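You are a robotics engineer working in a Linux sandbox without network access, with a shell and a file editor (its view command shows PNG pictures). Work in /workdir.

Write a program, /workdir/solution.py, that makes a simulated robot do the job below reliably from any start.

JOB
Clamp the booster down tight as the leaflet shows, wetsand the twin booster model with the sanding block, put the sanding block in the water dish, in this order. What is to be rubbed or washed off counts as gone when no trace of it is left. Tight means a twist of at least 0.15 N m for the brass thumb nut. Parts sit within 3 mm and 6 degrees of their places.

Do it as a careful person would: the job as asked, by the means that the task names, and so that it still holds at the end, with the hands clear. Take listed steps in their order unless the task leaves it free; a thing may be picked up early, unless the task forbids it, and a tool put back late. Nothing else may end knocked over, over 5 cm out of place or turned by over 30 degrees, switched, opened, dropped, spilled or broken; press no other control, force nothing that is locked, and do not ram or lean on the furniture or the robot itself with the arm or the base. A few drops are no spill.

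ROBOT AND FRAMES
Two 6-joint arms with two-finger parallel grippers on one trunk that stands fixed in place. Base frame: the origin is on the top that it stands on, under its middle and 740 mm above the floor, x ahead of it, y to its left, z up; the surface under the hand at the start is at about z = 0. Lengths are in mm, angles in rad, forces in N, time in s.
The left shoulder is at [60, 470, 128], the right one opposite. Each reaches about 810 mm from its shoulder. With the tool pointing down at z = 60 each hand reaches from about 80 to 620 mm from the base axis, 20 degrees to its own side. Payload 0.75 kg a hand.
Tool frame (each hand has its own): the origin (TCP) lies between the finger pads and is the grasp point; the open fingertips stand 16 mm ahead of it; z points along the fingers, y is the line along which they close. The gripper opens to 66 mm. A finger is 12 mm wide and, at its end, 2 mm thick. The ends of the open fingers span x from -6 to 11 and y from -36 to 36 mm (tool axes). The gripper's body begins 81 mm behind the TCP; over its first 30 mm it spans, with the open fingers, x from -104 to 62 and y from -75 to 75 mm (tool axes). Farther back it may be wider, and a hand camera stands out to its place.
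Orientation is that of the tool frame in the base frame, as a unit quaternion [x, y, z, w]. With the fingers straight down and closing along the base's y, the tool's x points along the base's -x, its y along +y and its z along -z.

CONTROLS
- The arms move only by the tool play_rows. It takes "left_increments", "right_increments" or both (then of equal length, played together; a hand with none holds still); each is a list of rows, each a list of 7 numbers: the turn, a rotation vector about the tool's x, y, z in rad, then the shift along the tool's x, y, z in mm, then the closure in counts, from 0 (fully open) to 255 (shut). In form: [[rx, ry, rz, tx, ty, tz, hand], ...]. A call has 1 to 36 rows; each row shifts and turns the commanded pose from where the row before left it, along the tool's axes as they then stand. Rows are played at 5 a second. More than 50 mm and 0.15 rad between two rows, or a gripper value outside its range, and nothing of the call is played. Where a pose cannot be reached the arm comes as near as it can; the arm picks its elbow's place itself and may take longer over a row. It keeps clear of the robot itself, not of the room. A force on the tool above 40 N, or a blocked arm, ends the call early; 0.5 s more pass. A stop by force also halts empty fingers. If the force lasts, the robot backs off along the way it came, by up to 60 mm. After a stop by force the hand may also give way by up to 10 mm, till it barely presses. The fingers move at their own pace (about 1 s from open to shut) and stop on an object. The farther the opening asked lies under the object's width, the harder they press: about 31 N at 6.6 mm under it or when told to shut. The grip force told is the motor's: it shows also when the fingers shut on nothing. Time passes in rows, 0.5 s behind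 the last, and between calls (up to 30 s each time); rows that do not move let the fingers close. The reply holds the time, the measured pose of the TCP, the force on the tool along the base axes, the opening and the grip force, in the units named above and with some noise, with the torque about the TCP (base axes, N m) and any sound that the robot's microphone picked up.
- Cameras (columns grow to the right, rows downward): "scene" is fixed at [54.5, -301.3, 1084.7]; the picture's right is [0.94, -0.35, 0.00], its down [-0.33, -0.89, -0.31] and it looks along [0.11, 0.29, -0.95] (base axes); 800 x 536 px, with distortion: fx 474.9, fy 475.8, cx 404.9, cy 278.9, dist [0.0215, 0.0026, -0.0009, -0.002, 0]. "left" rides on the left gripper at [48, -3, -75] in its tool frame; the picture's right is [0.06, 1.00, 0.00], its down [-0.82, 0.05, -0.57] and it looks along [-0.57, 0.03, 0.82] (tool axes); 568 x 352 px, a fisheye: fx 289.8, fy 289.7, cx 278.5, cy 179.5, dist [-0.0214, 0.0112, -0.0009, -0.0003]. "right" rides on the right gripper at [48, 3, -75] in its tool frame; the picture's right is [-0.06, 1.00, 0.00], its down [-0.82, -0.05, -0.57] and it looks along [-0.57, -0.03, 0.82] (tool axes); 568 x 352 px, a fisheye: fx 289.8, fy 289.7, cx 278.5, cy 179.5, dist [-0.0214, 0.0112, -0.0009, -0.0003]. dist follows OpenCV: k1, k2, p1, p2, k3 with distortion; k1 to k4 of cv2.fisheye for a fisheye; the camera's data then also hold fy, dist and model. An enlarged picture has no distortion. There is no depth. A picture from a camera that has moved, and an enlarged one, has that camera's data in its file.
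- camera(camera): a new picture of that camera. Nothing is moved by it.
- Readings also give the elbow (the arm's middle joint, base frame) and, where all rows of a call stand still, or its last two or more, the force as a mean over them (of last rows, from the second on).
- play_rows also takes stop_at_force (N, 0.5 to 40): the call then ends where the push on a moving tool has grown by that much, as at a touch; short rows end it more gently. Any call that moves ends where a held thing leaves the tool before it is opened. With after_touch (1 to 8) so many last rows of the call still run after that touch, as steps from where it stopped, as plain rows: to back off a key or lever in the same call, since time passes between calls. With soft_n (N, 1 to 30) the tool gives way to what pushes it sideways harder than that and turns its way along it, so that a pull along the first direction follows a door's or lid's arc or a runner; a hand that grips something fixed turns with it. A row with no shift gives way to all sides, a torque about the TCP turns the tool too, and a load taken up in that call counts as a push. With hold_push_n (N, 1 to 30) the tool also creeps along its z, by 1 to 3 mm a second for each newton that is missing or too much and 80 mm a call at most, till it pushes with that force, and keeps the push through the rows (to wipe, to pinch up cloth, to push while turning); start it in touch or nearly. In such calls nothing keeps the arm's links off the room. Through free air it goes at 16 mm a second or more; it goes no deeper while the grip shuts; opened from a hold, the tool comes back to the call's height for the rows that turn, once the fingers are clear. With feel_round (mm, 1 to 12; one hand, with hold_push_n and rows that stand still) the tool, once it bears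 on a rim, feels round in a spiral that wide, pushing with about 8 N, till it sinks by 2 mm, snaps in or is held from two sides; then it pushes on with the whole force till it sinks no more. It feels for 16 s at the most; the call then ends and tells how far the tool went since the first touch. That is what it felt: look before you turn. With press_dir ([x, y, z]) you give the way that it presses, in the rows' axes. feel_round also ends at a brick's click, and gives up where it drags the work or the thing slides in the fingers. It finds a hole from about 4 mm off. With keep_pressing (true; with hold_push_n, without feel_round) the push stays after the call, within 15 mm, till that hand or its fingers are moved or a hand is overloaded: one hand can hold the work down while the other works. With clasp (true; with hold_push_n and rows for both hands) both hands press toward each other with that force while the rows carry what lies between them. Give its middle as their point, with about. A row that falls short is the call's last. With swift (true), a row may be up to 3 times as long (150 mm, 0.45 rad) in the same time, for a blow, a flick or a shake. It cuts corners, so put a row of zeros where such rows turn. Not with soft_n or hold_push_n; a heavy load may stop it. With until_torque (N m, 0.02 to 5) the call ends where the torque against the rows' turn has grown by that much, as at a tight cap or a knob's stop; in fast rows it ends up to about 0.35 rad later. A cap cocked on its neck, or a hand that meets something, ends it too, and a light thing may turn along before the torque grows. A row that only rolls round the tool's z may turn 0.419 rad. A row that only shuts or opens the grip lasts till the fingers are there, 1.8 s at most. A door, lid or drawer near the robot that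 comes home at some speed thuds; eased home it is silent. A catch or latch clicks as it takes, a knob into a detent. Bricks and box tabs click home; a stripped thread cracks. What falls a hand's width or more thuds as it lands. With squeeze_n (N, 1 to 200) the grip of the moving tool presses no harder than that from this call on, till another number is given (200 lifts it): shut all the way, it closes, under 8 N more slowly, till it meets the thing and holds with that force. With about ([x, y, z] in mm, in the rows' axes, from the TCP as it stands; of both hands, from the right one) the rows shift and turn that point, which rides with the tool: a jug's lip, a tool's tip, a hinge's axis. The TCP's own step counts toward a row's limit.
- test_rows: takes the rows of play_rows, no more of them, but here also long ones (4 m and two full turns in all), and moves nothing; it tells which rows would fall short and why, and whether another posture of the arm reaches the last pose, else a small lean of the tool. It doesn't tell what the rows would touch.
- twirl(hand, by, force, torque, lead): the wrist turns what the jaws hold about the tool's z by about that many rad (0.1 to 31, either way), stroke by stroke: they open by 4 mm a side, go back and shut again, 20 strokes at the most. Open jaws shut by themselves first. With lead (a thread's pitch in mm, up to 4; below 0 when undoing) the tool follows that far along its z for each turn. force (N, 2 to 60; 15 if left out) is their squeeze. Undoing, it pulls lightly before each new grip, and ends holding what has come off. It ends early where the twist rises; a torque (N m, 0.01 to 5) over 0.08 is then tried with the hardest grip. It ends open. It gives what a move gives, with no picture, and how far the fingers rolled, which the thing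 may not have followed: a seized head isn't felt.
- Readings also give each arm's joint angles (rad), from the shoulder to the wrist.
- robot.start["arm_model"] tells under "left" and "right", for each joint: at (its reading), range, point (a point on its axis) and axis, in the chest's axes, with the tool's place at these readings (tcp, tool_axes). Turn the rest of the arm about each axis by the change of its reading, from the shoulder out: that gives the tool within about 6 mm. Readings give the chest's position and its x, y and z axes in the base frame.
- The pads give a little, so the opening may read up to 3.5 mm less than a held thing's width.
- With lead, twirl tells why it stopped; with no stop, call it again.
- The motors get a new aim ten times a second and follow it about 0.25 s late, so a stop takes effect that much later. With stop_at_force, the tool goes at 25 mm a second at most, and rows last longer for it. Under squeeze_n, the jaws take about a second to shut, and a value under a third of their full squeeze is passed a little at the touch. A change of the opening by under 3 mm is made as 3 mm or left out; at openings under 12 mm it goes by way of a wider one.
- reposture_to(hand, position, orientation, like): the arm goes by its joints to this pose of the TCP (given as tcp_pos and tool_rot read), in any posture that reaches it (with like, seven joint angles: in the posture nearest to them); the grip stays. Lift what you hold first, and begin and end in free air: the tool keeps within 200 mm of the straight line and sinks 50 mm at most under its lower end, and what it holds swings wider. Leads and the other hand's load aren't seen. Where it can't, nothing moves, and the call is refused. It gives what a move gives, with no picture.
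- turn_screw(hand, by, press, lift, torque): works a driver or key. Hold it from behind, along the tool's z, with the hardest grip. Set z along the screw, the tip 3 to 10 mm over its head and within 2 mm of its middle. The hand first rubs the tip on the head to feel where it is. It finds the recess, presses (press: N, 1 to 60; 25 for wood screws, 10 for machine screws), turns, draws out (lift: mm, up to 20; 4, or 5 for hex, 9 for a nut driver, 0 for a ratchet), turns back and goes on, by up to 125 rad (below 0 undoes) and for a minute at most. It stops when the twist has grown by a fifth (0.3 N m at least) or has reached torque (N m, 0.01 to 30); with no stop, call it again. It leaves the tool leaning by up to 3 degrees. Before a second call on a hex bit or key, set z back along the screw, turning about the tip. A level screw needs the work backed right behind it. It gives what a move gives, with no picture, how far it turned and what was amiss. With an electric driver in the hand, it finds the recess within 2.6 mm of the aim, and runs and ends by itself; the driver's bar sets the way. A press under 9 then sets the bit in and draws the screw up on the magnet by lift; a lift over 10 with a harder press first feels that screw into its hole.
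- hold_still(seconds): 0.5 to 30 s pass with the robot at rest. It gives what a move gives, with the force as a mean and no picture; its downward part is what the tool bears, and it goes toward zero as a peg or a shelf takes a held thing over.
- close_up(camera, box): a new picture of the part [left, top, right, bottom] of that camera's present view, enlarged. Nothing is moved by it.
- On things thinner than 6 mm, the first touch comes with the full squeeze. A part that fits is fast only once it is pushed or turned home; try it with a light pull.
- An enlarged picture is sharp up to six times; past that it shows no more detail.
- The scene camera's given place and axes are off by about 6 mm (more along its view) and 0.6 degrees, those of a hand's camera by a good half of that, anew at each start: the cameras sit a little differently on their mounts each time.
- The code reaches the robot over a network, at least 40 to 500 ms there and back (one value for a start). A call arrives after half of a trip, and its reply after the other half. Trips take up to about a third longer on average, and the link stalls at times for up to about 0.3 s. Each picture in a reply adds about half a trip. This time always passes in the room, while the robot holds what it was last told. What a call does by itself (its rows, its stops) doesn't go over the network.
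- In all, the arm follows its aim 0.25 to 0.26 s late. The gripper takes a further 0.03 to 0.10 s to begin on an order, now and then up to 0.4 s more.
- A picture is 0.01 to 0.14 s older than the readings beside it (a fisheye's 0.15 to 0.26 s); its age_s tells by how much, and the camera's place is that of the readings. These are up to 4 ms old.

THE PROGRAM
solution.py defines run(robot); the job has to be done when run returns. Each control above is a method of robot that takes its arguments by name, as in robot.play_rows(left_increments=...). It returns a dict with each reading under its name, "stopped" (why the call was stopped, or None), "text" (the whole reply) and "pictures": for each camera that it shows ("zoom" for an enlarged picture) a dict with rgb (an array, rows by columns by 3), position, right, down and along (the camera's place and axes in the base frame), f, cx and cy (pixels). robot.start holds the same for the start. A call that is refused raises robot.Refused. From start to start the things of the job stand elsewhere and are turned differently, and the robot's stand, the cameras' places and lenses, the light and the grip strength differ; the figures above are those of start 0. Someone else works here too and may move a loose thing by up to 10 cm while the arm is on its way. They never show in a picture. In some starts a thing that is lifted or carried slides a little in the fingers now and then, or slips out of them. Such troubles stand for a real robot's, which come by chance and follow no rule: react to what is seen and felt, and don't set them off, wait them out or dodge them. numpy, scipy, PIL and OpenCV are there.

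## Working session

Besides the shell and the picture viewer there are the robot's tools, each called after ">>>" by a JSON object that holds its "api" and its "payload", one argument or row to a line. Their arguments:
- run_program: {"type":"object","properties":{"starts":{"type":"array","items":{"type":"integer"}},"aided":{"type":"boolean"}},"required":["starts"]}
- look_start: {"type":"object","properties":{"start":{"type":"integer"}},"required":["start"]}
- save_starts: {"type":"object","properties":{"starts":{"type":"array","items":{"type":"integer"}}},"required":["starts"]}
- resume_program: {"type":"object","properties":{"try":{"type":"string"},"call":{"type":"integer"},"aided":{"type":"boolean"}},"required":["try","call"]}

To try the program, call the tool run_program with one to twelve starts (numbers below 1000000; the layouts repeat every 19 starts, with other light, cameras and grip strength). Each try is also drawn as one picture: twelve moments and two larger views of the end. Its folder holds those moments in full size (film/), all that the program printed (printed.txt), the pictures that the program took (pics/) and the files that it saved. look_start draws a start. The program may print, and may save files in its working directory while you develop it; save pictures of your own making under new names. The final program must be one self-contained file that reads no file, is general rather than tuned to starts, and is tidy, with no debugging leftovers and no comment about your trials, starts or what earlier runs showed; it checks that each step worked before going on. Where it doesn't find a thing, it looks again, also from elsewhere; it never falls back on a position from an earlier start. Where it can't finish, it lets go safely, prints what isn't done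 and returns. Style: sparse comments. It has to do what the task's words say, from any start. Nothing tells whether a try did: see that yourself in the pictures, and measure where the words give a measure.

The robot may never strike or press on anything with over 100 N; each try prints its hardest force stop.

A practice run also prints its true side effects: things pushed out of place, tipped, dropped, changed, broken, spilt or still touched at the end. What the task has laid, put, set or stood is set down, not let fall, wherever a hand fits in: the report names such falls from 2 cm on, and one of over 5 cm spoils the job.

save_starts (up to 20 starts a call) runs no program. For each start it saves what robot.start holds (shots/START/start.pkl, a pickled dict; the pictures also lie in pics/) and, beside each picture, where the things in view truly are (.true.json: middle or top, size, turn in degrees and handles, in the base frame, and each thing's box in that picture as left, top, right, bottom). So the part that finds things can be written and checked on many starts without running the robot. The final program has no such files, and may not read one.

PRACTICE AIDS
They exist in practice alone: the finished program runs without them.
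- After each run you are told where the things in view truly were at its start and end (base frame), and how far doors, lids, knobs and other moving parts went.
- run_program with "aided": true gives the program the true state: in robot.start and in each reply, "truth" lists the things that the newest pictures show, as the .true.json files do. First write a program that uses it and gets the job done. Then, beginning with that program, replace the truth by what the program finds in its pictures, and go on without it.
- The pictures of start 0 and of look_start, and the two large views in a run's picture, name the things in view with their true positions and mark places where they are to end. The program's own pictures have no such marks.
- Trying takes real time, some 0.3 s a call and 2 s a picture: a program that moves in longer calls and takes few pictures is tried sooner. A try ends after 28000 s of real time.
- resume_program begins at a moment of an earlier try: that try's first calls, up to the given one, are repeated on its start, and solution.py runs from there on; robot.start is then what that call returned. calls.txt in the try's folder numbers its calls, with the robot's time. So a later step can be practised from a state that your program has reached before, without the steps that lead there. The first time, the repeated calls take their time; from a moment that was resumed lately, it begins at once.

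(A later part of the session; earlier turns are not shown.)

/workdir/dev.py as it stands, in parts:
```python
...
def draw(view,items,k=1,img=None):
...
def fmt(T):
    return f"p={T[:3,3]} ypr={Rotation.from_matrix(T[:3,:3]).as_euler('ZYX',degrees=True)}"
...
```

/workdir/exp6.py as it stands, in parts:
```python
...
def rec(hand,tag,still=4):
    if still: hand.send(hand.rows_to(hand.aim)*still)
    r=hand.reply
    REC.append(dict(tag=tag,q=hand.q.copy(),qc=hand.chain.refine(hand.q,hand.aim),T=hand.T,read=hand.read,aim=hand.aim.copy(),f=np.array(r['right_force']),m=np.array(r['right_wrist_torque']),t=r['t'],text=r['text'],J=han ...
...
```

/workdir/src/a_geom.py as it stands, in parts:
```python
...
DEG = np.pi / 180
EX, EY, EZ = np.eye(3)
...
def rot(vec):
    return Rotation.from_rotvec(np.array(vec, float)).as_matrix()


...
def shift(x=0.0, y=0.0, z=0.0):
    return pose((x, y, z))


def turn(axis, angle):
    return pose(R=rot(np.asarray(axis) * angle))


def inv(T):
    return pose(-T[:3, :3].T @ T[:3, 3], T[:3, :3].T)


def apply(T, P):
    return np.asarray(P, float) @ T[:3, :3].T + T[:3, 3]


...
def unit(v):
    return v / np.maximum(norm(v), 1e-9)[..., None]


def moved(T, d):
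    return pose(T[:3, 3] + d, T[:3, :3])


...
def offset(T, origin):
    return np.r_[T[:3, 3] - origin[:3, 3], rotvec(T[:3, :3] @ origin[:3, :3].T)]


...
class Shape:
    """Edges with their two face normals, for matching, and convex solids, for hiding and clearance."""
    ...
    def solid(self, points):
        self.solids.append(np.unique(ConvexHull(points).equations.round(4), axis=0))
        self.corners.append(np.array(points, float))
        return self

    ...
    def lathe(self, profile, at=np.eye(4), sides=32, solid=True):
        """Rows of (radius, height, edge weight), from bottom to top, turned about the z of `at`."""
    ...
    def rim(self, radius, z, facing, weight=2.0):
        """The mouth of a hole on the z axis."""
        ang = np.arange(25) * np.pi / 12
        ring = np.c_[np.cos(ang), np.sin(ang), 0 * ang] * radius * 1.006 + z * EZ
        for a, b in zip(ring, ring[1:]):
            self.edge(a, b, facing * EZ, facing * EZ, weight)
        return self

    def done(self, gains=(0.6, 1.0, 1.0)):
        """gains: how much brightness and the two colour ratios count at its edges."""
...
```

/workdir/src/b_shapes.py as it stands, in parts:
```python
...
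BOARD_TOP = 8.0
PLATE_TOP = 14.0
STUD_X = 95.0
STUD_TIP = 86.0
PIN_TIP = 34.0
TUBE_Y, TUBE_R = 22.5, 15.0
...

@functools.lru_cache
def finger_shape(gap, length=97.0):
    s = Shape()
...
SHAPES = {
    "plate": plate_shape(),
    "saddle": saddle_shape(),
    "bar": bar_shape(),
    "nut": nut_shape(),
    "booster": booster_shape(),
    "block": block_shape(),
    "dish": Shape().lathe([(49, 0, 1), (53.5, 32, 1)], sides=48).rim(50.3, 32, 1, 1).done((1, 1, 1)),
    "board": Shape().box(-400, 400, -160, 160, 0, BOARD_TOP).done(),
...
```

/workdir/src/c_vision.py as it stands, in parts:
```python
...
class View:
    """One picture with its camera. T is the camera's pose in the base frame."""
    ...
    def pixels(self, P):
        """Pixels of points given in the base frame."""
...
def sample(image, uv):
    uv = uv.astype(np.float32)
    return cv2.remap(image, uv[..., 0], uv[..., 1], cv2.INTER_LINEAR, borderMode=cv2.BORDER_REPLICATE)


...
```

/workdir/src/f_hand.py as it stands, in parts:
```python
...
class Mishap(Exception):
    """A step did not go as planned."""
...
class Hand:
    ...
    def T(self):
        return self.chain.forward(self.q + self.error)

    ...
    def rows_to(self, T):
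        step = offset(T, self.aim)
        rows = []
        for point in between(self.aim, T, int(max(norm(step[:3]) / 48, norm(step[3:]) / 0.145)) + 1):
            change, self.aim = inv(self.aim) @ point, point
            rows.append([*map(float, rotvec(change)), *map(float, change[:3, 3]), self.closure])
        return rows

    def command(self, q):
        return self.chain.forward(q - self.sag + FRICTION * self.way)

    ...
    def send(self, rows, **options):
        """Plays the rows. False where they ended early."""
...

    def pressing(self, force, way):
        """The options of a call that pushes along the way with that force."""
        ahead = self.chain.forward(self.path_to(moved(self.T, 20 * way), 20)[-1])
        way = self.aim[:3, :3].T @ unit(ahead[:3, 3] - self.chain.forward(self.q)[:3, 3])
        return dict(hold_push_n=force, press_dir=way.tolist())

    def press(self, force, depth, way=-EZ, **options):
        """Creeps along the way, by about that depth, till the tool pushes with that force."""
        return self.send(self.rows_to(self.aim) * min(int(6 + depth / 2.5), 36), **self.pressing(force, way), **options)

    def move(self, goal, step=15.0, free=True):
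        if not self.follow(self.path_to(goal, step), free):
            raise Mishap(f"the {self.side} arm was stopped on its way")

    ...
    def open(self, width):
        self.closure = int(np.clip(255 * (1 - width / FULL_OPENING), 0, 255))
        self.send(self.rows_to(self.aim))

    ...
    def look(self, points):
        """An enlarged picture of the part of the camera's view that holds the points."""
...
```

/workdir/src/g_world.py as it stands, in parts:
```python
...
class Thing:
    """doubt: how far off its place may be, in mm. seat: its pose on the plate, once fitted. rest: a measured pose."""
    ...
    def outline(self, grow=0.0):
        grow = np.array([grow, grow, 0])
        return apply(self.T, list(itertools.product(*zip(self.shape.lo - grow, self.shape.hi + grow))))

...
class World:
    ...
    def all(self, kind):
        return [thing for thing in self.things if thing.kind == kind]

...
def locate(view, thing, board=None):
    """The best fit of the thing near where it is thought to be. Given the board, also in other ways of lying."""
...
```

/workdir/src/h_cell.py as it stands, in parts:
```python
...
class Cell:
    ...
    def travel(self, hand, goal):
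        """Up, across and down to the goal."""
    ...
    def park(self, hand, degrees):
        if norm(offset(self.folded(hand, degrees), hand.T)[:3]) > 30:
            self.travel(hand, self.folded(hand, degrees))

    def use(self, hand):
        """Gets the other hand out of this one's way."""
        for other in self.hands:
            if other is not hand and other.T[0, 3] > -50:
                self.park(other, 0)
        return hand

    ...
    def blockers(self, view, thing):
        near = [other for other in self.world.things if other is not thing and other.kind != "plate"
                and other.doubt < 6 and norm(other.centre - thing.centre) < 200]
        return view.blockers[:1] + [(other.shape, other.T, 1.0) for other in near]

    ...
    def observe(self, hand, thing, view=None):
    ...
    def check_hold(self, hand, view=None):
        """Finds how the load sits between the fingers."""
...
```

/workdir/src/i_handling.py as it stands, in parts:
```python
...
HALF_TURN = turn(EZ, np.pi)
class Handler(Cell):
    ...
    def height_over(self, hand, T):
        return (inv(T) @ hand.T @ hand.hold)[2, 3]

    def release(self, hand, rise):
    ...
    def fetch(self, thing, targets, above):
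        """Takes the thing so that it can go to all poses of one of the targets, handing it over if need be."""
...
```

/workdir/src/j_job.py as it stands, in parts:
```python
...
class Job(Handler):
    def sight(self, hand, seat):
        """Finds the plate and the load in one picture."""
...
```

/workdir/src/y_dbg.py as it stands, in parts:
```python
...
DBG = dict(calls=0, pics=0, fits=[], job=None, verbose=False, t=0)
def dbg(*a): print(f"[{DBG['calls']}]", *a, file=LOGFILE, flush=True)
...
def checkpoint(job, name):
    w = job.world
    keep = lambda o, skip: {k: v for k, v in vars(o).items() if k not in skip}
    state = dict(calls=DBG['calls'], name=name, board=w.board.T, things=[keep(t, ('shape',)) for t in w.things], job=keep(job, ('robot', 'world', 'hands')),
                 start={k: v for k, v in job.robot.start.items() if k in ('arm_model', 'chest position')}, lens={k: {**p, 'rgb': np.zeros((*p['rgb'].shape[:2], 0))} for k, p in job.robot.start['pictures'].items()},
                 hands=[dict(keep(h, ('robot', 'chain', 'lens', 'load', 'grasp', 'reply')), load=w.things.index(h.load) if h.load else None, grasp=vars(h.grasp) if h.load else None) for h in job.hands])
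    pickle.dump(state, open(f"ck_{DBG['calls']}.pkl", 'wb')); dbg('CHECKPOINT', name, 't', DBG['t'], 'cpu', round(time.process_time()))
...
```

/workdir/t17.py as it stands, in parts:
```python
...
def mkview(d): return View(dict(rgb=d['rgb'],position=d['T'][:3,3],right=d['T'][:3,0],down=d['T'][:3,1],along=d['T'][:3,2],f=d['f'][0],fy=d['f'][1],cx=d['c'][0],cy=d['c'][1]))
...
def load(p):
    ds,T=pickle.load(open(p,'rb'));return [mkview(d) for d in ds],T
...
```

```bash
cd /workdir && cat src/j_job.py src/y_dbg.py; echo ------; cat exp.py; echo -----; cat exp6.py; echo ----; cat t17.py; cat lg.sh
```

```text
# ---------------------------------------------------------------- the job

SEATS = [("saddle", shift(x, 0, SADDLE_SEAT), PIN_TIP if x == 0 else STUD_TIP) for x in (0, -STUD_X, STUD_X)]
SEATS += [("booster", shift(z=BOOSTER_SEAT), 50.0)]
SEATS += [("bar", shift(x, 0, BAR_SEAT), STUD_TIP - 12) for x in (-STUD_X, STUD_X)]
SEATS += [("nut", shift(x, 0, NUT_SEAT), STUD_TIP) for x in (-STUD_X, STUD_X)]


class Job(Handler):
    def sight(self, hand, seat):
        """Finds the plate and the load in one picture."""
        plate = self.world.plate
        hand.load.T = hand.T @ hand.hold
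        reach = 130 if hand.load.kind == "booster" else 75
        around = apply(plate.T @ shift(*seat[:2, 3]), list(itertools.product((-reach, reach), (-60, 60), (PLATE_TOP,))))
        view = hand.look(np.vstack([around, hand.load.outline()]))
        self.check_hold(hand, view)
        self.observe(hand, plate, view)

    def over(self, hand, seat, height):
        """The tool pose that holds the load over its seat, its underside that high on the plate."""
        return self.world.plate.T @ shift(z=height - seat[2, 3]) @ seat @ inv(hand.hold)

    def plate_in_sight(self, hand, T):
        """How much of the plate the hand's camera would see past its load from T."""
        hand.lens.T = T @ hand.mount
        hand.lens.blockers = [(hand.load.shape, T @ hand.hold, 1.0), (finger_shape(round(hand.gap)), T @ FINGERS, 1.0)]
        return len(edge_points(hand.lens, SHAPES["plate"], self.world.plate.T)[0])

    def line_up(self, hand, seat, entry):
        if hand.load.kind == "booster":
            top = self.over(hand, seat, STUD_TIP + 20)
            beside = [hand.lifted(top @ shift(x, y), 5) for x in (0, 40) for y in (-100, -70, 70, 100)]
            beside = [T for T in beside if hand.joints(T) is not None and self.world.clearance(T, hand.gap, [hand.load]) > 10]
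            self.travel(hand, max(beside + [top], key=lambda T: self.plate_in_sight(hand, T)))
            self.sight(hand, seat)
            self.travel(hand, self.over(hand, seat, STUD_TIP + 12))
            self.check_hold(hand)
            hand.settle(self.over(hand, seat, STUD_TIP + 4), 0.8)
            if not hand.go_on(self.over(hand, seat, entry + 6), 5, stop_at_force=10):
                raise Mishap("the booster does not pass the studs")
        else:
            self.travel(hand, self.over(hand, seat, entry + 14))
            self.sight(hand, seat)
            hand.move(self.over(hand, seat, entry + 6), 5)
            self.sight(hand, seat)
        hand.settle(self.over(hand, seat, entry + 3), 0.5)

    def press_home(self, hand, seat, within=3.8):
        home, down = self.world.plate.T @ seat, -self.world.plate.T[:3, 2]
        for options in ({}, {}, {"feel_round": 4}, {}, {"feel_round": 4}):
            hand.press(5, 0 if options else self.height_over(hand, home), down, **options)
            dbg('pressed', offset(hand.T @ hand.hold, home) * [1, 1, 1, 57, 57, 57])  #dbg
            if self.height_over(hand, home) < within:
                return
        raise Mishap(f"the {hand.load.kind} does not go down to its seat")

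    def check_seat(self, hand, thing, seat):
        plate = self.world.plate
        thing.T = plate.T @ seat
        view = hand.look(thing.outline(6))
        view.blockers = self.blockers(view, thing) + [(plate.shape, plate.T, 0.5)]
        starts = [moved(thing.T, d) for d in 2 * np.vstack([np.zeros(3), EX, EY, -EX, -EY])]
        fit = best_fit(view, thing.shape, starts, belief(2, 1), thing.T)
        miss = offset(inv(plate.T) @ fit.T, seat)
        dbg_fit(view, thing, fit, 'seat', miss * [1, 1, 1, 57, 57, 57])  #dbg
        if fit.score < 0.45 or norm(miss[:2]) > 5 or miss[2] > 6 or norm(miss[3:]) > 6 * DEG:
            raise Mishap(f"the {thing.kind} does not sit in its place")
        thing.seat, thing.doubt = seat, 3.0

    def bring(self, kind, seat, entry):
        thing = min((t for t in self.world.all(kind) if t.seat is None), key=lambda t: norm(t.centre - self.world.plate.centre))
        seats = [seat, seat @ HALF_TURN]
        hand, i = self.fetch(thing, [[self.world.plate.T @ s] for s in seats], STUD_TIP + 14 - seat[2, 3])
        self.line_up(hand, seats[i], entry)
        return hand, thing, seats[i]

    def fit_part(self, kind, seat, entry):
        hand, thing, seat = self.bring(kind, seat, entry)
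        self.press_home(hand, seat)
        self.release(hand, 45)
        self.check_seat(hand, thing, seat)

    def fit_nut(self, kind, seat, entry):
        hand, thing, seat = self.bring(kind, seat, entry)
        self.press_home(hand, seat, 11)
        for _ in range(3):
            if hand.twirl(25, force=18, torque=0.3):
                break
        else:
            raise Mishap("the nut does not get tight")
        self.release(hand, 45)
        self.check_seat(hand, thing, seat)

    def attempt(self, name, step, tries=4):
        for number in range(tries):
            try:
                if number:
                    self.free_hands()
                    self.survey()
                step()
                return True
            except (Mishap, self.robot.Refused) as trouble:
                print(f"{name}: {trouble}")
                dbg('MISHAP', name, trouble)  #dbg
        return False
#dbgfile
import pickle, time, base64
np.set_printoptions(precision=1, suppress=True, linewidth=220)
DBG = dict(calls=0, pics=0, fits=[], job=None, verbose=False, t=0)
def dbg(*a): print(f"[{DBG['calls']}]", *a, file=LOGFILE, flush=True)
LOGFILE = open('log.txt', 'w')
def fmt(T): return f"{T[:3,3]} ypr{Rotation.from_matrix(T[:3,:3]).as_euler('ZYX',degrees=True)}"
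def dbg_call(hand, options):
    r = hand.reply
    if r['stopped'] or 'short' in r['text'] or DBG['verbose'] or set(options) - {'squeeze_n'}:
        extra = [l for l in r['text'].split('\n') if not l.startswith(('t:', 'left_', 'right_', 'chest', 'stops so')) and 'joints allow' not in l]
        if not getattr(hand, 'quiet', 0): dbg(hand.side[0], {k: v for k, v in options.items() if k != 'press_dir'}, 'at', hand.T[:3, 3], 'f', hand.force, 'gap', hand.gap, ' '.join(extra)[:330])
def dbg_view(view, gap=0): view.call = DBG['calls']; view.gap = round(gap)
def dbg_fit(view, thing, fit, *more):
    DBG['fits'].append(dict(call=view.call, kind=thing.kind, cam=view.T.copy(), T=fit.T, guess=thing.T.copy(), score=fit.score, tool=getattr(view, 'tool', None), gap=getattr(view, 'gap', 14), blockers=[(next((k for k, s in SHAPES.items() if s is b[0]), None), b[1]) for b in view.blockers]))
    dbg('fit', thing.kind, f'{fit.score:.2f}/{fit.sight:.2f}', *(more or (fmt(fit.T), 'moved', offset(fit.T, thing.T)[:3])))
class Counted:
    def __init__(s, robot): s.r = robot; s.start = robot.start; s.Refused = robot.Refused
    def __getattr__(s, name):
        def call(**kw):
            DBG['calls'] += 1
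            out = getattr(s.r, name)(**kw); DBG['t'] = out.get('t', DBG['t'])
            if 'truth' in out: DBG['truth'] = out['truth']
            return out
        return call
KINDS = {'cradle plate': 'plate', 'twin booster model': 'booster', 'blue saddle': 'saddle', 'orange clamp bar': 'bar', 'brass thumb nut': 'nut', 'sanding block': 'block', 'water dish': 'dish', 'sanding board': 'board'}
def truth_world(world, truth):
    world.things = []
    for t in truth:
        if t['name'] in KINDS:
            th = Thing(KINDS[t['name']], pose((*t['centre'][:2], t['centre'][2] - SHAPES[KINDS[t['name']]].centre[2]), rot(EZ * t['yaw'] * DEG)), 8.0)
            if th.kind == 'board': world.board = th
            else: world.things.append(th)
def checkpoint(job, name):
    w = job.world
    keep = lambda o, skip: {k: v for k, v in vars(o).items() if k not in skip}
    state = dict(calls=DBG['calls'], name=name, board=w.board.T, things=[keep(t, ('shape',)) for t in w.things], job=keep(job, ('robot', 'world', 'hands')),
                 start={k: v for k, v in job.robot.start.items() if k in ('arm_model', 'chest position')}, lens={k: {**p, 'rgb': np.zeros((*p['rgb'].shape[:2], 0))} for k, p in job.robot.start['pictures'].items()},
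                 hands=[dict(keep(h, ('robot', 'chain', 'lens', 'load', 'grasp', 'reply')), load=w.things.index(h.load) if h.load else None, grasp=vars(h.grasp) if h.load else None) for h in job.hands])
    pickle.dump(state, open(f"ck_{DBG['calls']}.pkl", 'wb')); dbg('CHECKPOINT', name, 't', DBG['t'], 'cpu', round(time.process_time()))
def restore(robot, make):
    state = pickle.loads(base64.b64decode(RESUME))
    robot.start = {**robot.start, **state['start'], 'pictures': state['lens']}
    job = make(robot); w = job.world; DBG['calls'] = state['calls']
    w.board = Thing('board', state['board'])
    for d in state['things']:
        t = Thing(d['kind'], d['T']); vars(t).update(d); w.things.append(t)
    vars(job).update(state['job'])
    for h, d in zip(job.hands, state['hands']):
        vars(h).update(d); h.load = w.things[d['load']] if d['load'] is not None else None
        if h.load: h.grasp = Grasp((0, 0, 0), EX, 0); vars(h.grasp).update(d['grasp'])
    return job
def dbg_end(): pickle.dump(DBG['fits'], open('fits.pkl', 'wb')); dbg('END t', DBG['t'], 'cpu', round(time.process_time()))
RESUME = None
------
def truth_of(robot,name):
    return [(t['centre'],t['yaw']) for t in robot.camera(camera='scene').get('truth',[]) if name in t['name']]
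def run(robot):
    robot=Counted(robot)
    try:
        if RESUME: c=restore(robot,Job)
        else:
            c=Job(robot);c.survey();c.get_bearings()
            c.n=0;checkpoint(c,'cal')
        while c.n<6:
            if not c.attempt('seat',lambda:c.fit_part(*SEATS[c.n]),2): return
            c.n+=1;checkpoint(c,f'seat{c.n}')
        while c.n<8:
            if not c.attempt('seat',lambda:c.fit_nut(*SEATS[c.n]),2): return
            c.n+=1;checkpoint(c,f'seat{c.n}')
        for h in c.hands: c.park(h,0)
        dbg(robot.camera(camera='scene')['truth'])
        snap(c,'before');checkpoint(c,'parked')
    finally: dbg_end()
def snap(c,name):
    whole=View(c.robot.start['pictures']['scene']);whole.T=moved(whole.T,c.scene_shift);b=c.world.all('booster')[0];views=[]
    for x in (-45,45):
        uv=whole.pixels(apply(b.T,[(x,0,30)]))[0];half=whole.size/12
        v=View(c.robot.close_up(camera='scene',box=np.r_[uv-half,uv+half].astype(int).tolist())['pictures']['zoom']);v.T=moved(v.T,c.scene_shift);views.append(v)
    pickle.dump((views,b.T) and ([dict(rgb=v.rgb,T=v.T,f=v.f,c=v.c) for v in views],b.T),open(f'snap_{name}.pkl','wb'))
-----
def on_tube(c, x, y, roll=0.0):
    return c.world.all('booster')[0].T @ shift(0, y, TUBE_R) @ turn(EX, roll*DEG) @ shift(x, 0, TUBE_R)
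def dip(c, hand):
    dish=c.world.all('dish')[0]
    def spot():
        now=hand.T@hand.hold
        opts=[dish.T@shift(z=5)@turn(EZ,a*DEG) for a in range(0,360,15)]
        opts=[T for T in opts if hand.joints(moved(T@inv(hand.hold),70*EZ),7,0.1) is not None]
        return min(opts,key=lambda T:abs(hand.joints(moved(T@inv(hand.hold),70*EZ))[5]-hand.q[5]))
    T=spot()
    c.travel(hand,moved(T@inv(hand.hold),70*EZ))
    view=hand.look(dish.outline(dish.doubt));view.blockers.append((hand.load.shape,view.tool@hand.hold,1.0))
    fit=locate(view,dish);dbg_fit(view,dish,fit)
    if fit.score>0.45: dish.T,dish.doubt=fit.T,3.0
    T=spot()
    hand.move(moved(T@inv(hand.hold),3*EZ),10)
    dbg('dipped',(hand.T@hand.hold)[:3,3],hand.force)
    c.robot.hold_still(seconds=1)
    hand.look(dish.outline(5))
    hand.move(moved(T@inv(hand.hold),45*EZ),10)

def snap(c,name):
    for h in c.hands: c.park(h,0)
    whole=View(c.robot.start['pictures']['scene']);whole.T=moved(whole.T,c.scene_shift);b=c.world.all('booster')[0];views=[]
    for x in (0,0):
        uv=whole.pixels(apply(b.T,[(x,0,30)]))[0];half=whole.size/12
        v=View(c.robot.close_up(camera='scene',box=np.r_[uv-half,uv+half].astype(int).tolist())['pictures']['zoom']);v.T=moved(v.T,c.scene_shift);views.append(v)
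    pickle.dump(([dict(rgb=v.rgb,T=v.T,f=v.f,c=v.c) for v in views],b.T),open(f'snap_{name}.pkl','wb'))
def strokes(c,hand,y,n,force,roll=0,ends=(42,-38)):
    x0=np.mean(ends)
    tool=lambda x:on_tube(c,x,y,roll)@c.flip@inv(hand.hold)
    c.travel(hand,moved(tool(x0),25*EZ));hand.move(moved(tool(x0),5*EZ),5)
    down=-on_tube(c,0,y,roll)[:3,2]
    hand.press(force,8,down)
    rel=lambda:offset(inv(on_tube(c,0,y,roll))@hand.T@hand.hold@inv(c.flip),np.eye(4))*[1,1,1,57,57,57]
    dbg('touch',rel())
    for k in range(n):
        x=ends[k%2]
        goal=moved(tool(x+(1,-1)[k%2]*c.slack*(1 if k else .5)),-down*rel()[2])
        hand.go_on(goal,10,**hand.pressing(force,down))
        if k: c.slack+=.7*(x-rel()[0])*(1,-1)[k%2]
        dbg('stroke',x,rel(),hand.force,c.slack)
    hand.move(moved(hand.T,20*EZ),7,free=False)
    c.check_hold(hand)

REC=[]
def rec(hand,tag,still=4):
    if still: hand.send(hand.rows_to(hand.aim)*still)
    r=hand.reply
    REC.append(dict(tag=tag,q=hand.q.copy(),qc=hand.chain.refine(hand.q,hand.aim),T=hand.T,read=hand.read,aim=hand.aim.copy(),f=np.array(r['right_force']),m=np.array(r['right_wrist_torque']),t=r['t'],text=r['text'],J=hand.chain.jacobian(hand.q)))
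def run(robot):
    robot=Counted(robot)
    try:
        c=restore(robot,Job);c.slack=12
        hand=next(h for h in c.hands if h.load);hand.quiet=1
        hand.hold=inv(hand.grasp.T);c.check_hold(hand)
        tool=lambda x,h:moved(on_tube(c,x,TUBE_Y)@c.flip@inv(hand.hold),h*EZ)
        c.travel(hand,tool(0,30));hand.resync();hand.move(tool(0,4),5)
        def show(tag):
            rec(hand,tag,0);rel=offset(inv(on_tube(c,0,TUBE_Y))@hand.T@hand.hold@inv(c.flip),np.eye(4))
            dbg(tag,rel[:3],'cmd z',round(hand.aim[2,3]-hand.read[2,3],1),'f',hand.reply.get('right_mean force'))
            return hand.reply['right_mean force'][2]
        def go(d,n=1):
            hand.send([r for T in between(hand.aim,moved(hand.aim,d),n) for r in hand.rows_to(T)]+hand.rows_to(hand.aim)*4)
        for k in range(16):
            go(-1.0*EZ)
            if show(('down',k))>6: break
        for k in range(3):
            go(1.0*EZ);show(('up',k))
        along=on_tube(c,0,0)[:3,0]
        for d in [4,4,4,4,12,12]+[-4,-4,-4,-4,-8,-16,-20,-20]+[4,4,4,4,8,16,20,20]:
            go(d*along,2)
            if show(('along',d))>9: go(2*EZ);show('eased')
        hand.move(moved(hand.T,20*EZ),7,free=False)
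        snap(c,'e')
    finally:
        pickle.dump(REC,open('rec.pkl','wb'));dbg_end()
----
from dev import *
def mkview(d): return View(dict(rgb=d['rgb'],position=d['T'][:3,3],right=d['T'][:3,0],down=d['T'][:3,1],along=d['T'][:3,2],f=d['f'][0],fy=d['f'][1],cx=d['c'][0],cy=d['c'][1]))
K=3
def surf(views,T):
    X,S=np.meshgrid(np.arange(-61*K,69*K)/K,np.arange(-7*K,7*K+1)/K/15)
    out=[]
    for y in (22.5,-22.5):
        P=apply(T,np.stack([X,y+15*np.sin(S),15+15*np.cos(S)],-1))
        g=np.mean([np.log(sample(v.rgb.mean(2).astype(np.float32),v.pixels(P))+10) for v in views],0)
        g=cv2.GaussianBlur(g,(0,0),.3*K)-cv2.GaussianBlur(g,(0,0),1.5*K,sigmaY=1.5*K)
        g=g-cv2.blur(g,(12*K,1))
        col=g.mean(0);g=g-col
        bad=ndimage.binary_dilation(np.abs(col)>.02,iterations=2*K)
        g[:,bad]=0;out.append(g)
    return np.array(out)
def patches(s): return s.reshape(2,-1,5,26*K).transpose(0,2,1,3).reshape(10,-1,26*K)
def load(p):
    ds,T=pickle.load(open(p,'rb'));return [mkview(d) for d in ds],T
if __name__=='__main__':
    B=patches(surf(*load('runs/026_start1/snap_a0.pkl')))
    for p in sorted(glob.glob('runs/026*/snap_a*')+glob.glob('runs/027*/snap_b*')+glob.glob('runs/028*/snap_c*')):
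        v,T=load(p)
        best=None
        A=patches(surf(v,T))
        own=(A*B).sum((1,2))/(B*B).sum((1,2))
        Tm=B.sum(0)-B
        loo=(A*Tm).sum((1,2))/(B*Tm).sum((1,2))
        print(p[-10:-4],'own',own,'loo',loo)
    sheet([np.dstack([np.clip(128+np.vstack(surf(*load(p)))*3000,0,255).astype(np.uint8)]*3) for p in ('runs/026_start1/snap_a0.pkl','runs/026_start1/snap_a5.pkl','runs/028_start1/snap_c4.pkl')],'v/m.png',1,1170)
#!/bin/bash
grep -v -E "candidate|survey|adjust|tips" runs/$1*/log.txt | sed -E 's/ypr//; s/ +/ /g; s/the commanded pose now.*//; s/\[ /[/g' | grep -v -E "${2:-zzzz}" | cut -c1-${3:-180}
```

```bash
cd /workdir && cat dev.py && cat > t18.py <<'E'
from dev import *
np.set_printoptions(precision=3,suppress=True,linewidth=200)
R=pickle.load(open(glob.glob('runs/031*/rec.pkl')[0],'rb'))
tau=np.array([r['J'].T@np.r_[r['f'],r['m']*1000] for r in R])/1000
d=np.array([r['q']-r['qc'] for r in R])
for j in range(6):
    k,b=np.polyfit(d[:,j],tau[:,j],1);print(j,k,b,np.std(tau[:,j]-k*d[:,j]-b),np.ptp(tau[:,j]))
print(R[0]['T'][:3,3],R[0]['q'])
print(R[-1]['text'])
E
python t18.py; ls runs
```

```text
import json,glob,os,sys,pickle,time
import numpy as np
from PIL import Image
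np.set_printoptions(precision=2,suppress=True,linewidth=200)
def load_src(pattern='/workdir/src/[a-y]_*.py'):
    src=''.join(open(f).read() for f in sorted(glob.glob(pattern))).replace("open('log.txt', 'w')","__import__('sys').stdout")
    g={'__name__':'sol'}
    exec(compile(src,'sol','exec'),g)
    return g
globals().update({k:v for k,v in load_src().items() if not k.startswith('__')})
def loadpic(path):
    j=json.load(open(path.replace('.png','.json')))
    j['rgb']=np.array(Image.open(path).convert('RGB'))
    return j
def V(run,n):
    return View(loadpic(glob.glob(f'/workdir/runs/{run}*/pics/{n:03d}_*.png')[0]))
def draw(view,items,k=1,img=None):
    img=cv2.resize(view.rgb,None,fx=k,fy=k,interpolation=cv2.INTER_CUBIC) if img is None else img
    cols=[(255,0,0),(0,255,0),(255,0,255),(0,255,255),(255,255,0)]
    for i,(shape,T) in enumerate(items):
        P,t,w=edge_points(view,shape,T,700)
        for u in view.pixels(apply(T,P)):
            x,y=np.round((u+.5)*k-.5).astype(int)
            img[max(y,0):y+1+(k>1),max(x,0):x+1+(k>1)]=cols[i%5]
    return img
def sheet(imgs,out,cols=3,w=None):
    if w: imgs=[cv2.resize(i,(w,int(i.shape[0]*w/i.shape[1])),interpolation=cv2.INTER_AREA) for i in imgs]
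    W=max(i.shape[1] for i in imgs);H=max(i.shape[0] for i in imgs)
    rows=(len(imgs)+cols-1)//cols
    M=np.zeros((H*rows,W*cols,3),np.uint8)
    for k,i in enumerate(imgs): M[(k//cols)*H:(k//cols)*H+i.shape[0],(k%cols)*W:(k%cols)*W+i.shape[1]]=i
    Image.fromarray(M).save(out)
def rectify(view,T,o,ex,ey,xr,yr,k=10,grid=5):
    xs=np.arange(xr[0],xr[1],1/k);ys=np.arange(yr[1],yr[0],-1/k)
    P=np.array(o,float)+xs[None,:,None]*np.array(ex)+ys[:,None,None]*np.array(ey)
    im=sample(view.rgb,view.pixels(apply(T,P))).copy()
    for x in range(int(np.ceil(xr[0]/grid))*grid,int(xr[1]),grid):
        c=int(round((x-xr[0])*k));im[::4,c]=(255,0,0)
        if x%(2*grid)==0: cv2.putText(im,str(x),(c+2,12),0,.4,(255,0,0),1)
    for y in range(int(np.floor(yr[1]/grid))*grid,int(yr[0]),-grid):
        c=int(round((yr[1]-y)*k));im[min(c,len(im)-1),::4]=(255,0,0)
        if y%(2*grid)==0: cv2.putText(im,str(y),(2,c-2),0,.4,(255,0,0),1)
    return im
def fmt(T):
    return f"p={T[:3,3]} ypr={Rotation.from_matrix(T[:3,:3]).as_euler('ZYX',degrees=True)}"
def plot(series,w=300,h=200,xr=None,yr=None,title='',line=False):
    im=np.full((h,w,3),255,np.uint8)
    X=np.concatenate([np.asarray(s[0],float) for s in series]);Y=np.concatenate([np.asarray(s[1],float) for s in series])
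    xr=xr or (X.min(),X.max()+1e-9);yr=yr or (Y.min(),Y.max()+1e-9)
    px=lambda x,y:(int(8+(x-xr[0])/(xr[1]-xr[0])*(w-16)),int(h-8-(y-yr[0])/(yr[1]-yr[0])*(h-24)))
    cv2.line(im,px(xr[0],0),px(xr[1],0),(200,200,200));cv2.line(im,px(0,yr[0]),px(0,yr[1]),(200,200,200))
    cols=[(220,0,0),(0,150,0),(0,0,220),(200,0,200),(0,160,160),(0,0,0)]
    for k,s in enumerate(series):
        P=[px(x,y) for x,y in zip(s[0],s[1])]
        for p in P: cv2.circle(im,p,2,cols[k%6],-1)
        if line:
            for a,b in zip(P,P[1:]): cv2.line(im,a,b,cols[k%6])
    cv2.putText(im,f'{title} x{xr[0]:.3g}..{xr[1]:.3g} y{yr[0]:.3g}..{yr[1]:.3g}',(2,11),0,.36,(0,0,0));cv2.rectangle(im,(0,0),(w-1,h-1),(0,0,0))
    return im
def rundir(run): return glob.glob(f'/workdir/runs/{run}*')[0]
def zoomfile(run,call):
    calls=[int(l.split()[0]) for l in open(rundir(run)+'/calls.txt') if 'close_up' in l]
    files=sorted(glob.glob(rundir(run)+'/pics/*_zoom.png'),key=lambda p:int(os.path.basename(p).split('_')[0]))
    return dict(zip(calls[::-1],files[::-1]))[call]
def fitview(run,f):
    v=View(loadpic(zoomfile(run,f['call'])));v.T=f['cam'];v.tool=f['tool']
    v.blockers=[(SHAPES[k] if k else finger_shape(f.get('gap',14)),T,1.) for k,T in f['blockers']]
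    return v
def fits_of(run): return pickle.load(open(rundir(run)+'/fits.pkl','rb'))
0 55.26560094805738 -0.11873348765380327 0.18743390220644215 1.917109999188142
1 -59.893014025588336 -1.0024393414239798 0.6134126875855532 2.787591665410301
2 256.05916476169614 -1.3117955035793794 0.45981283352493263 5.80755218055061
3 104.66098782897264 0.14237265602702864 0.13668175708149183 1.0557474901156505
4 86.34097794487042 -0.5438336097026424 0.995059147654414 3.0127400235334543
5 0.9620720416132046 0.014437867289381795 0.025407664800622225 0.12345756143142798
[ 271.271 -179.558   91.569] [ 0.974  0.093  1.93  -0.064  1.107 -2.14 ]
t: 1455.2
left_tcp_pos: [280.0, 467.3, 195.7]
left_tool_rot: [0.039, 0.999, -0.012, 0.001]
left_force: [0.3, 0.1, -0.1]
left_mean force: [0.1, 0.02, -0.14]
left_wrist_torque: [0.0, 0.01, -0.01]
left_finger_gap: 41.6
left_grip_force: 0.2
left_joint angles: [-0.01, -0.456, 0.0, 2.121, 0.026, 1.477, -0.089]
left_elbow: [-19.0, 468.9, 424.0]
right_tcp_pos: [237.0, -179.3, 89.2]
right_tool_rot: [1.0, -0.003, 0.029, 0.012]
right_force: [6.1, 5.5, 5.9]
right_mean force: [5.6, 4.78, 4.84]
right_wrist_torque: [-0.04, 0.16, -0.04]
right_finger_gap: 25.7
right_grip_force: 31.6
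right_joint angles: [1.061, 0.04, 0.0, 2.004, -0.072, 1.091, -2.042]
right_elbow: [95.1, -407.1, 425.0]
right joints allow a turn about the tool's z of: [5.061, -0.873]
chest position: [-0.1, -0.1, 128.2]
chest axes: [[1.0, 0.0, 0.0], [0.0, 1.0, 0.0], [0.0, 0.0, 1.0]]
002_start1
003_start1
004_start1
005_start1
006_start1
006_start3
007_start1
008_start1
009_start1
009_start3
009_start9
010_start1
011_start1
013_start1
013_start6
014_start6
015_start1
016_start1
017_start1
018_start1
019_start21
019_start22
019_start24
019_start27
019_start30
019_start32
019_start34
019_start36
020_start1
021_start1
022_start1
023_start1
024_start1
025_start1
026_start1
027_start1
028_start1
029_start1
030_start1
031_start1
```

```bash
cd /workdir && cat > t18.py <<'E'
from dev import *
np.set_printoptions(precision=2,suppress=True,linewidth=200)
R=pickle.load(open(glob.glob('runs/031*/rec.pkl')[0],'rb'))
for r in R[::1]:
    tau=r['J'].T@np.r_[r['f'],r['m']*1000]/1000
    print(r['tag'],'lag',(r['q']-r['qc'])*1000,'tau',tau,'f',r['f'],'z',r['T'][2,3].round(1))
print(R[0]['J'])
E
python t18.py | sed -E 's/ +/ /g' | cut -c1-170 | awk 'NR%2==1 || NR>42'
```

```text
('down', 0) lag [-0.34 4.92 0.72 -1.02 4.25 4.43] tau [ 0.08 -0.82 -0.74 0.07 -0.01 -0. ] f [0.1 0.5 2.5] z 91.6
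('down', 2) lag [-0.5 3.39 -0.6 -0.93 7.07 4.07] tau [ 0.13 -2.1 -1.27 0.2 0.39 0.04] f [-0.9 -0.4 6.6] z 90.5
('up', 0) lag [ 0.51 3.56 -0.37 -2.84 5.66 5.99] tau [-0.13 -2.61 -2.44 0.02 -0.14 -0. ] f [1.3 1.2 7.7] z 90.4
('up', 2) lag [-0.42 6.01 3.73 -1.16 0.15 4.64] tau [ 0.01 -0.57 -0.57 0.05 -0.2 0.01] f [0.2 0.3 1.2] z 90.4
('along', 4) lag [-16.42 14.11 -7.1 -3.35 -1.57 -0.39] tau [-0.82 -2.14 -4.1 -0.44 -1.51 0.02] f [6.7 5.5 5.5] z 90.2
('along', 4) lag [-18.76 14.37 -7.48 -7.52 0.85 -0.9 ] tau [-1.22 -1.97 -3.57 -0.67 -1.23 0.02] f [6.8 3.8 5.2] z 90.1
('along', 12) lag [-14.74 14.01 -8.36 -7.97 0.04 3.39] tau [-0.98 -1.73 -3.47 -0.56 -1.3 0.02] f [6.1 4.5 4.5] z 90.0
('along', -4) lag [ 4.47 2.6 6.49 -2.27 -0.13 0.06] tau [ 0.14 -0.64 0.88 0.05 0.77 -0.02] f [-2.7 -3.8 2. ] z 90.0
('along', -4) lag [13.69 1.16 10.37 2.21 2.48 3.22] tau [ 0.7 -0.93 1.27 0.39 1.18 0.02] f [-5.3 -4.6 3.1] z 89.7
('along', -16) lag [ 9.51 1.36 10.16 0.12 4.16 3.94] tau [ 0.14 -0.27 1.7 0.14 1.12 0.03] f [-4.1 -5. 1. ] z 90.3
('along', -20) lag [10.38 2.16 12.33 -1.45 1.12 1.63] tau [ 0.38 -0.69 1.62 0.18 1.31 0.03] f [-5.5 -4.9 2.2] z 90.4
('along', 4) lag [-6.42 16.49 -8.28 0.47 5.14 -6.26] tau [-0.17 -2.2 -3.36 -0.04 -1. 0.01] f [4.3 4.5 5.8] z 90.4
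('along', 4) lag [-13.91 18.21 -11.93 -6.37 2.26 1.22] tau [-1.22 -1.61 -3.66 -0.6 -1.53 0.03] f [7.9 4.6 3.8] z 90.7
('along', 16) lag [-16.22 17.91 -11.92 -5.85 2.69 -1.25] tau [-1.02 -2.24 -3.86 -0.54 -1.31 0.01] f [6.7 4.3 5.8] z 90.3
('along', 20) lag [-10.74 15.83 -10.45 -4.92 4.04 1.84] tau [-0.84 -2.2 -4.09 -0.45 -1.43 0.03] f [6.1 5.5 5.9] z 89.9
 [ 211.6 -30.93 -273.34 96.11 -168.32 0.06]
 [ 0. -0.83 -0.83 0.51 -0.84 0.05]
 [ 1. -0. -0. -0.44 -0.06 -1. ]]
```

```bash
cd /workdir && cat > src/k_sanding.py <<'E'


# ---------------------------------------------------------------- wet sanding

ZONES = [(y, ends) for y in (TUBE_Y, -TUBE_Y) for ends in ((-40, -8), (22, 44))]
LIGHT_PUSH = 3.5
RUBBING = 3600.0


def grain(view, booster):
    """The fine pattern on top of both tubes, unrolled at 3 px a mm, without their seams."""
    x, angle = np.meshgrid(np.arange(-65 * 3, 73 * 3) / 3, np.arange(-30, 31) / 3 / TUBE_R)
    strips = []
    for y in (TUBE_Y, -TUBE_Y):
        points = apply(booster, np.stack([x, y + TUBE_R * np.sin(angle), TUBE_R * (1 + np.cos(angle))], -1))
        strip = np.log(sample(view.rgb.mean(2).astype(np.float32), view.pixels(points)) + 10)
        strip = cv2.GaussianBlur(strip, (0, 0), 0.9) - cv2.GaussianBlur(strip, (0, 0), 4.5)
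        strip -= cv2.blur(strip, (36, 1))
        seams = strip[9:-9].mean(0)
        strips.append((strip - seams) * ~ndimage.binary_dilation(np.abs(seams) > 0.02, iterations=6))
    return np.array(strips)


def traces(before, after):
    """For five stretches of each tube, the share of its first specks that is still there."""
    shares = np.zeros((2, 5))
    for tube, k in np.ndindex(shares.shape):
        first, second = before[:, tube, 9:-9, 12 + 78 * k:90 + 78 * k]
        match = cv2.matchTemplate(after[:, tube, :, 78 * k:102 + 78 * k].mean(0), (first + second) / 2, cv2.TM_CCORR)
        shares[tube, k] = match.max() / max((first * second).sum(), 1e-6)
    return shares


class Sander(Job):
    def __init__(self, robot):
        super().__init__(robot)
        self.specks, self.zones, self.facing = None, list(ZONES), np.eye(4)

    def photograph(self):
        """Two pictures of the tubes' grain from the scene camera."""
        for hand in self.hands:
            self.park(hand, 0)
        booster, whole = self.world.all("booster")[0], View(self.robot.start["pictures"]["scene"])
        middle = whole.pixels(booster.centre - self.scene_shift)
        box = np.clip([middle - whole.size / 12, middle + whole.size / 12], 0, whole.size).astype(int).ravel().tolist()
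        views = [View(self.robot.close_up(camera="scene", box=box)["pictures"]["zoom"]) for _ in range(2)]
        for view in views:
            view.T = moved(view.T, self.scene_shift)
            view.blockers = self.blockers(view, booster)
        fit = locate(views[0], Thing("booster", booster.T, 8.0))
        dbg('photograph', round(fit.score, 2), offset(fit.T, booster.T) * [1, 1, 1, 57, 57, 57])  #dbg
        dbg_snap(views, booster.T, fit.T)  #dbg
        if fit.score < 0.4:
            raise Mishap("the booster is not where it was seen")
        return np.array([grain(view, fit.T) for view in views])

    def on_tube(self, x, y, height=0.0):
        """The block's pose on a tube, a little to the outside to clear the struts between them."""
        return self.world.all("booster")[0].T @ shift(x, y + 2 * np.sign(y), 2 * TUBE_R + height)

    def take_block(self):
        block = self.world.all("block")[0]
        for hand in self.hands:
            if hand.load is block:
                return hand
        facings = [np.eye(4), HALF_TURN]
        hand, i = self.fetch(block, [[self.on_tube(x, y) @ facing for y, ends in ZONES for x in ends] for facing in facings], 30)
        self.facing = facings[i]
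        return hand

    def in_dish(self, hand):
        """The block's pose on the dish's floor that suits the wrist best."""
        floor = self.world.all("dish")[0].T @ shift(z=DISH_FLOOR)
        poses = [floor @ turn(EZ, a * DEG) for a in range(0, 360, 10)]
        joints = [hand.joints(moved(T @ inv(hand.hold), 70 * EZ), 7, 0.2) for T in poses]
        ways = [(abs(q[5] - hand.q[5]), T) for q, T in zip(joints, poses) if q is not None]
        if not ways:
            raise Mishap(f"the {hand.side} arm does not reach the dish")
        return min(ways, key=lambda item: item[0])[1]

    def over_dish(self, hand):
        dish = self.world.all("dish")[0]
        self.travel(self.use(hand), moved(self.in_dish(hand) @ inv(hand.hold), 70 * EZ))
        view = hand.look(np.vstack([dish.outline(dish.doubt), apply(hand.T @ hand.hold, hand.load.shape.points)]))
        self.check_hold(hand, view)
        self.observe(hand, dish, view)
        goal = self.in_dish(hand)
        hand.move(moved(goal @ inv(hand.hold), 40 * EZ), 10)
        return goal

    def dip(self, hand):
        goal = self.over_dish(hand) @ inv(hand.hold)
        hand.move(moved(goal, 3 * EZ), 8)
        self.robot.hold_still(seconds=1)
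        hand.move(moved(goal, 45 * EZ), 8)

    def rub(self, hand, y, ends, push):
        """Short strokes, their height steered by how much more the tool bears than on the same stroke in free air."""
        def tool(x, aside, height):
            return self.on_tube(x, y + aside, height) @ self.facing @ inv(hand.hold)

        self.travel(hand, tool(ends[0], 0, 45))
        self.sight(hand, np.eye(4))
        axes = self.on_tube(0, 0)[:3, :3]
        outward = unit((hand.T[:3, 3] - hand.chain.shoulder) * [1, 1, 0]) @ axes
        # A slant keeps shoulder and elbow sliding, so that their friction is the same on each stroke.
        slant = 4 * outward[1] * np.copysign(1, outward[0])
        poses = [tool(x, aside, 0) for x, aside in zip(np.linspace(*ends, 6), np.linspace(-slant, slant, 6))]
        strokes = [poses[1:] + poses[-1:], poses[-2::-1] + poses[:1]]
        lead, idle, bears = np.tile([0, 0, 10.0], (2, 1)), np.zeros(2), np.zeros(2)
        hand.move(moved(poses[0], 10 * EZ), 7)
        work = 0.0
        for number in range(90):
            way = number % 2
            order = [way, 1 - way, way] if bears.min() > 0.5 * push and bears.max() < 1.5 * push else [way]
            force = hand.stroke([(strokes[k], axes @ lead[k]) for k in order]) @ axes[:, 2]
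            miss = offset(strokes[way][-1], hand.T)[:3] @ axes
            lead[way, :2] = np.clip(lead[way, :2] + 0.6 * miss[:2], -12, 12)
            if number < 6:
                lead[way, 2] += 0.7 * (miss[2] + 8)
                idle[way] = force if number < 4 else (force + idle[way]) / 2
            else:
                bears[way] = force - idle[way]
                work += np.clip(bears[order], 0, push).sum() * np.ptp(ends) * (bears[way] > 1)
                if bears.max() < 1:
                    lead[:, 2] -= 1.0
                else:
                    lead[way, 2] += np.clip((bears[way] - push) / 2.5, -1, 3)
            dbg('rub', number, len(order), 'f %.1f bears %.1f' % (force, bears[way]), 'miss', miss, 'lead', lead[way], round(work))  #dbg
            if miss[2] > 8 or work > RUBBING:
                break
        hand.move(moved(hand.T, 25 * EZ), 8, free=False)
        if work <= RUBBING:
            raise Mishap("the block does not bear on the tube")

    def sand(self):
        if self.specks is None:
            self.specks = self.photograph()
        for number in range(4):
            while self.zones:
                hand = self.take_block()
                self.dip(hand)
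                self.rub(hand, *self.zones[0], LIGHT_PUSH + 0.3 * number)
                self.zones.pop(0)
                checkpoint(self, 'zone')  #dbg
            left = traces(self.specks, self.photograph())
            dbg('traces', (100 * left).round().tolist())  #dbg
            self.zones = [zone for zone, share in zip(ZONES, left[:, [[0, 1, 2], [2, 3, 4]]].max(-1).ravel()) if share > 0.35]
            if not self.zones:
                return
        print("sanding: specks may be left on the booster")

    def leave_block(self):
        hand = self.take_block()
        block, goal = hand.load, self.over_dish(hand)
        hand.move(moved(goal @ inv(hand.hold), 6 * EZ), 6)
        hand.press(2, 10)
        dbg('in dish, above by', self.height_over(hand, goal))  #dbg
        self.release(hand, 70)
E
python - <<'E'
import re
p='/workdir/src/f_hand.py';s=open(p).read()
s=s.replace('''    def pressing(self, force, way):''','''    def stroke(self, strokes):
        """Plays short straight strokes, each its poses and a lead. Gives the mean force at their end."""
        rows = []
        for poses, lead in strokes:
            path = [self.joints(T, 1, 0) for T in poses]
            if any(q is None for q in path):
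                raise Mishap(f"the {self.side} arm does not reach there")
            self.way = np.clip(self.way + (path[-1] - path[0]) / 0.003, -1, 1)
            rows += [row for q in path for row in self.rows_to(moved(self.command(q), lead))]
        if not self.send(rows + self.rows_to(self.aim) * 3):
            raise Mishap(f"the {self.side} arm was stopped on its way")
        return np.array(self.reply.get(f"{self.side}_mean force", self.force))

    def pressing(self, force, way):''')
open(p,'w').write(s)
p='/workdir/src/b_shapes.py';s=open(p).read()
s=s.replace('''PLATE_TOP = 14.0
''','''PLATE_TOP = 14.0
DISH_FLOOR = 5.0
''')
s=s.replace('''@functools.lru_cache
def finger_shape''','''def dish_shape():
    s = Shape().lathe([(49, 0, 1), (53.5, 32, 1)], sides=48, solid=False).rim(50.3, 32, 1, 1)
    ring = [rot(EZ * a * DEG) @ EX for a in range(0, 361, 30)]
    for pair in zip(ring, ring[1:]):
        s.solid([way * radius + z * EZ for way in pair for radius, z in ((46, 0), (49, 0), (50.3, 32), (53.5, 32))])
    return s.solid([way * 49 + z * EZ for way in ring[1:] for z in (0, DISH_FLOOR)]).done((1, 1, 1))


@functools.lru_cache
def finger_shape''')
s=s.replace('''Shape().lathe([(49, 0, 1), (53.5, 32, 1)], sides=48).rim(50.3, 32, 1, 1).done((1, 1, 1)),''','dish_shape(),')
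open(p,'w').write(s)
p='/workdir/src/h_cell.py';s=open(p).read()
s=s.replace('''        return view.blockers[:1] + [(other.shape, other.T, 1.0) for other in near]''','''        return view.blockers[:1] + [(other.shape, other.T, 1.0) for other in near]''')
open(p,'w').write(s)
p='/workdir/src/y_dbg.py';s=open(p).read()
s=s.replace("def dbg_end():","""def dbg_snap(views, T, fitted): pickle.dump(([dict(rgb=v.rgb, T=v.T, f=v.f, c=v.c) for v in views], T, fitted), open(f"snap_{DBG['calls']}.pkl", 'wb'))
def dbg_end():""")
open(p,'w').write(s)
E
grep -n "doubt" src/i_handling.py src/j_job.py | head; cat > t19.py <<'E'
from dev import *
from t17 import mkview
def G(p):
    ds,T=pickle.load(open(p,'rb'))[:2];vs=[mkview(d) for d in ds]
    fit=locate(vs[0],Thing('booster',T,8.));print(p[-12:],round(fit.score,2),offset(fit.T,T)*[1,1,1,57,57,57],end=' ')
    return np.array([grain(v,fit.T) for v in vs])
B=G('runs/026_start1/snap_a0.pkl');print()
for p in sorted(glob.glob('runs/026*/snap_a*')+glob.glob('runs/027*/snap_b*')+glob.glob('runs/028*/snap_c*')):
    print((traces(B,G(p))*100).round().ravel())
E
python t19.py
```

```text
src/i_handling.py:81:        thing.T, thing.doubt = here @ hand.hold, 4.0
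src/j_job.py:71:        thing.seat, thing.doubt = seat, 3.0
/snap_a0.pkl 0.43 [ 3.   0.2 -4.6 -2.5 -2.5  0.5] 
/snap_a0.pkl 0.43 [ 3.   0.2 -4.6 -2.5 -2.5  0.5] [103. 102. 103. 104. 103. 103. 103. 103. 103. 103.]
/snap_a1.pkl 0.43 [ 3.   0.1 -4.7 -2.6 -2.5  0.5] [ 92.  81.  72.  75.  87. 100.  98.  99.  98.  99.]
/snap_a2.pkl 0.43 [ 3.1  0.1 -4.8 -2.5 -2.6  0.5] [ 92.  64.   5.  51.  74. 103.  99.  99. 100.  98.]
/snap_a3.pkl 0.43 [ 3.1  0.1 -5.2 -2.6 -2.2  0.5] [82.  7.  4.  4. 60. 97. 96. 99. 97. 94.]
/snap_a4.pkl 0.43 [ 3.2  0.2 -4.6 -2.4 -2.9  0.6] [62.  9.  3.  3. 53. 96. 98. 96. 97. 97.]
/snap_a5.pkl 0.43 [ 3.3  0.1 -4.9 -2.6 -2.9  0.6] [ 5.  3.  3.  3.  5. 97. 97. 97. 99. 96.]
ap_b1dry.pkl 0.43 [ 3.1  0.1 -4.8 -2.5 -2.8  0.5] [61.  7.  3.  4. 61. 99. 98. 96. 99. 98.]
nap_b2F1.pkl 0.44 [ 3.2  0.1 -4.9 -2.6 -3.   0.6] [62.  6.  4.  3. 60. 81. 59. 51. 71. 89.]
nap_b3F6.pkl 0.43 [ 3.3  0.1 -5.4 -2.4 -2.6  0.5] [26. 11. 15. 18. 16. 83. 63. 55. 77. 89.]
b4dryout.pkl 0.43 [ 3.1  0.2 -5.  -2.5 -2.7  0.5] [25. 11. 16. 18. 17. 84. 16.  4.  7. 90.]
/snap_b5.pkl 0.44 [ 3.1  0.2 -5.2 -2.4 -2.7  0.5] [25. 10. 15. 18. 16. 83. 15.  4.  9. 52.]
/snap_b6.pkl 0.43 [ 3.1  0.1 -5.6 -2.6 -2.6  0.5] [26. 11. 14. 19. 15. 10. 10.  4.  9. 51.]
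/snap_c0.pkl 0.44 [ 3.1  0.1 -4.9 -2.7 -2.7  0.5] [103. 100. 102. 104. 102. 101. 103. 102. 102. 100.]
/snap_c1.pkl 0.44 [ 3.2  0.  -5.2 -2.6 -2.9  0.6] [24.  5. 12.  5. 61. 82. 60. 62. 74. 91.]
/snap_c2.pkl 0.43 [ 3.2  0.2 -5.  -2.3 -2.8  0.6] [25. 11. 15. 19. 16. 63. 13.  4.  9. 70.]
/snap_c3.pkl 0.44 [ 3.2  0.2 -5.  -2.4 -2.8  0.6] [22. 12. 13. 20. 15. 12. 11.  4.  9. 50.]
/snap_c4.pkl 0.44 [ 3.1  0.2 -5.2 -2.6 -2.7  0.6] [26. 12. 13. 18. 15. 12.  9.  5.  8.  8.]
/snap_c5.pkl 0.44 [ 2.6  0.2 -5.  -2.3 -2.7  0.6] [24. 11. 17. 21. 15. 10. 13. 16.  9.  7.]
```

```bash
cd /workdir && cat > t20.py <<'E'
from dev import *
from t17 import mkview
ds,T=pickle.load(open('runs/026_start1/snap_a0.pkl','rb'))[:2];v=mkview(ds[0])
st=pickle.load(open('runs/025_start1/ck_586.pkl','rb'))
things=[Thing(d['kind'],d['T']) for d in st['things']]
plate=things[0];print([t.kind for t in things])
v.blockers=[(t.shape,t.T,1.) for t in things if t.kind in('booster','bar','nut','saddle')]
plate.doubt=8;plate.rest=st['things'][0]['rest']
fit=locate(v,plate);print(fit.score,fit.sight,offset(fit.T,plate.T)*[1,1,1,57,57,57],fmt(plate.T))
v.blockers=[(t.shape,t.T,1.) for t in things if t.kind in('bar','nut')]
b=Thing('booster',T,8.);b.rest=T
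f2=locate(v,b);print(f2.score,f2.sight,offset(f2.T,T)*[1,1,1,57,57,57])
Image.fromarray(draw(v,[(plate.shape,fit.T),(SHAPES['booster'],f2.T)])).save('v/m.png')
E
python t20.py
```

```text
['plate', 'saddle', 'booster', 'dish', 'saddle', 'saddle', 'block', 'nut', 'nut', 'bar', 'bar']
0.6338570224972246 0.3467583497053045 [ 1.3  1.3 -3.6  0.6  0.8  0. ] p=[ 275.3 -156.7   10.3] ypr=[ 1.4 -1.5 -0.2]
0.4273973317787715 0.6062846580406654 [-10.4   0.9  -2.2  -0.1   0.    0.1]
```

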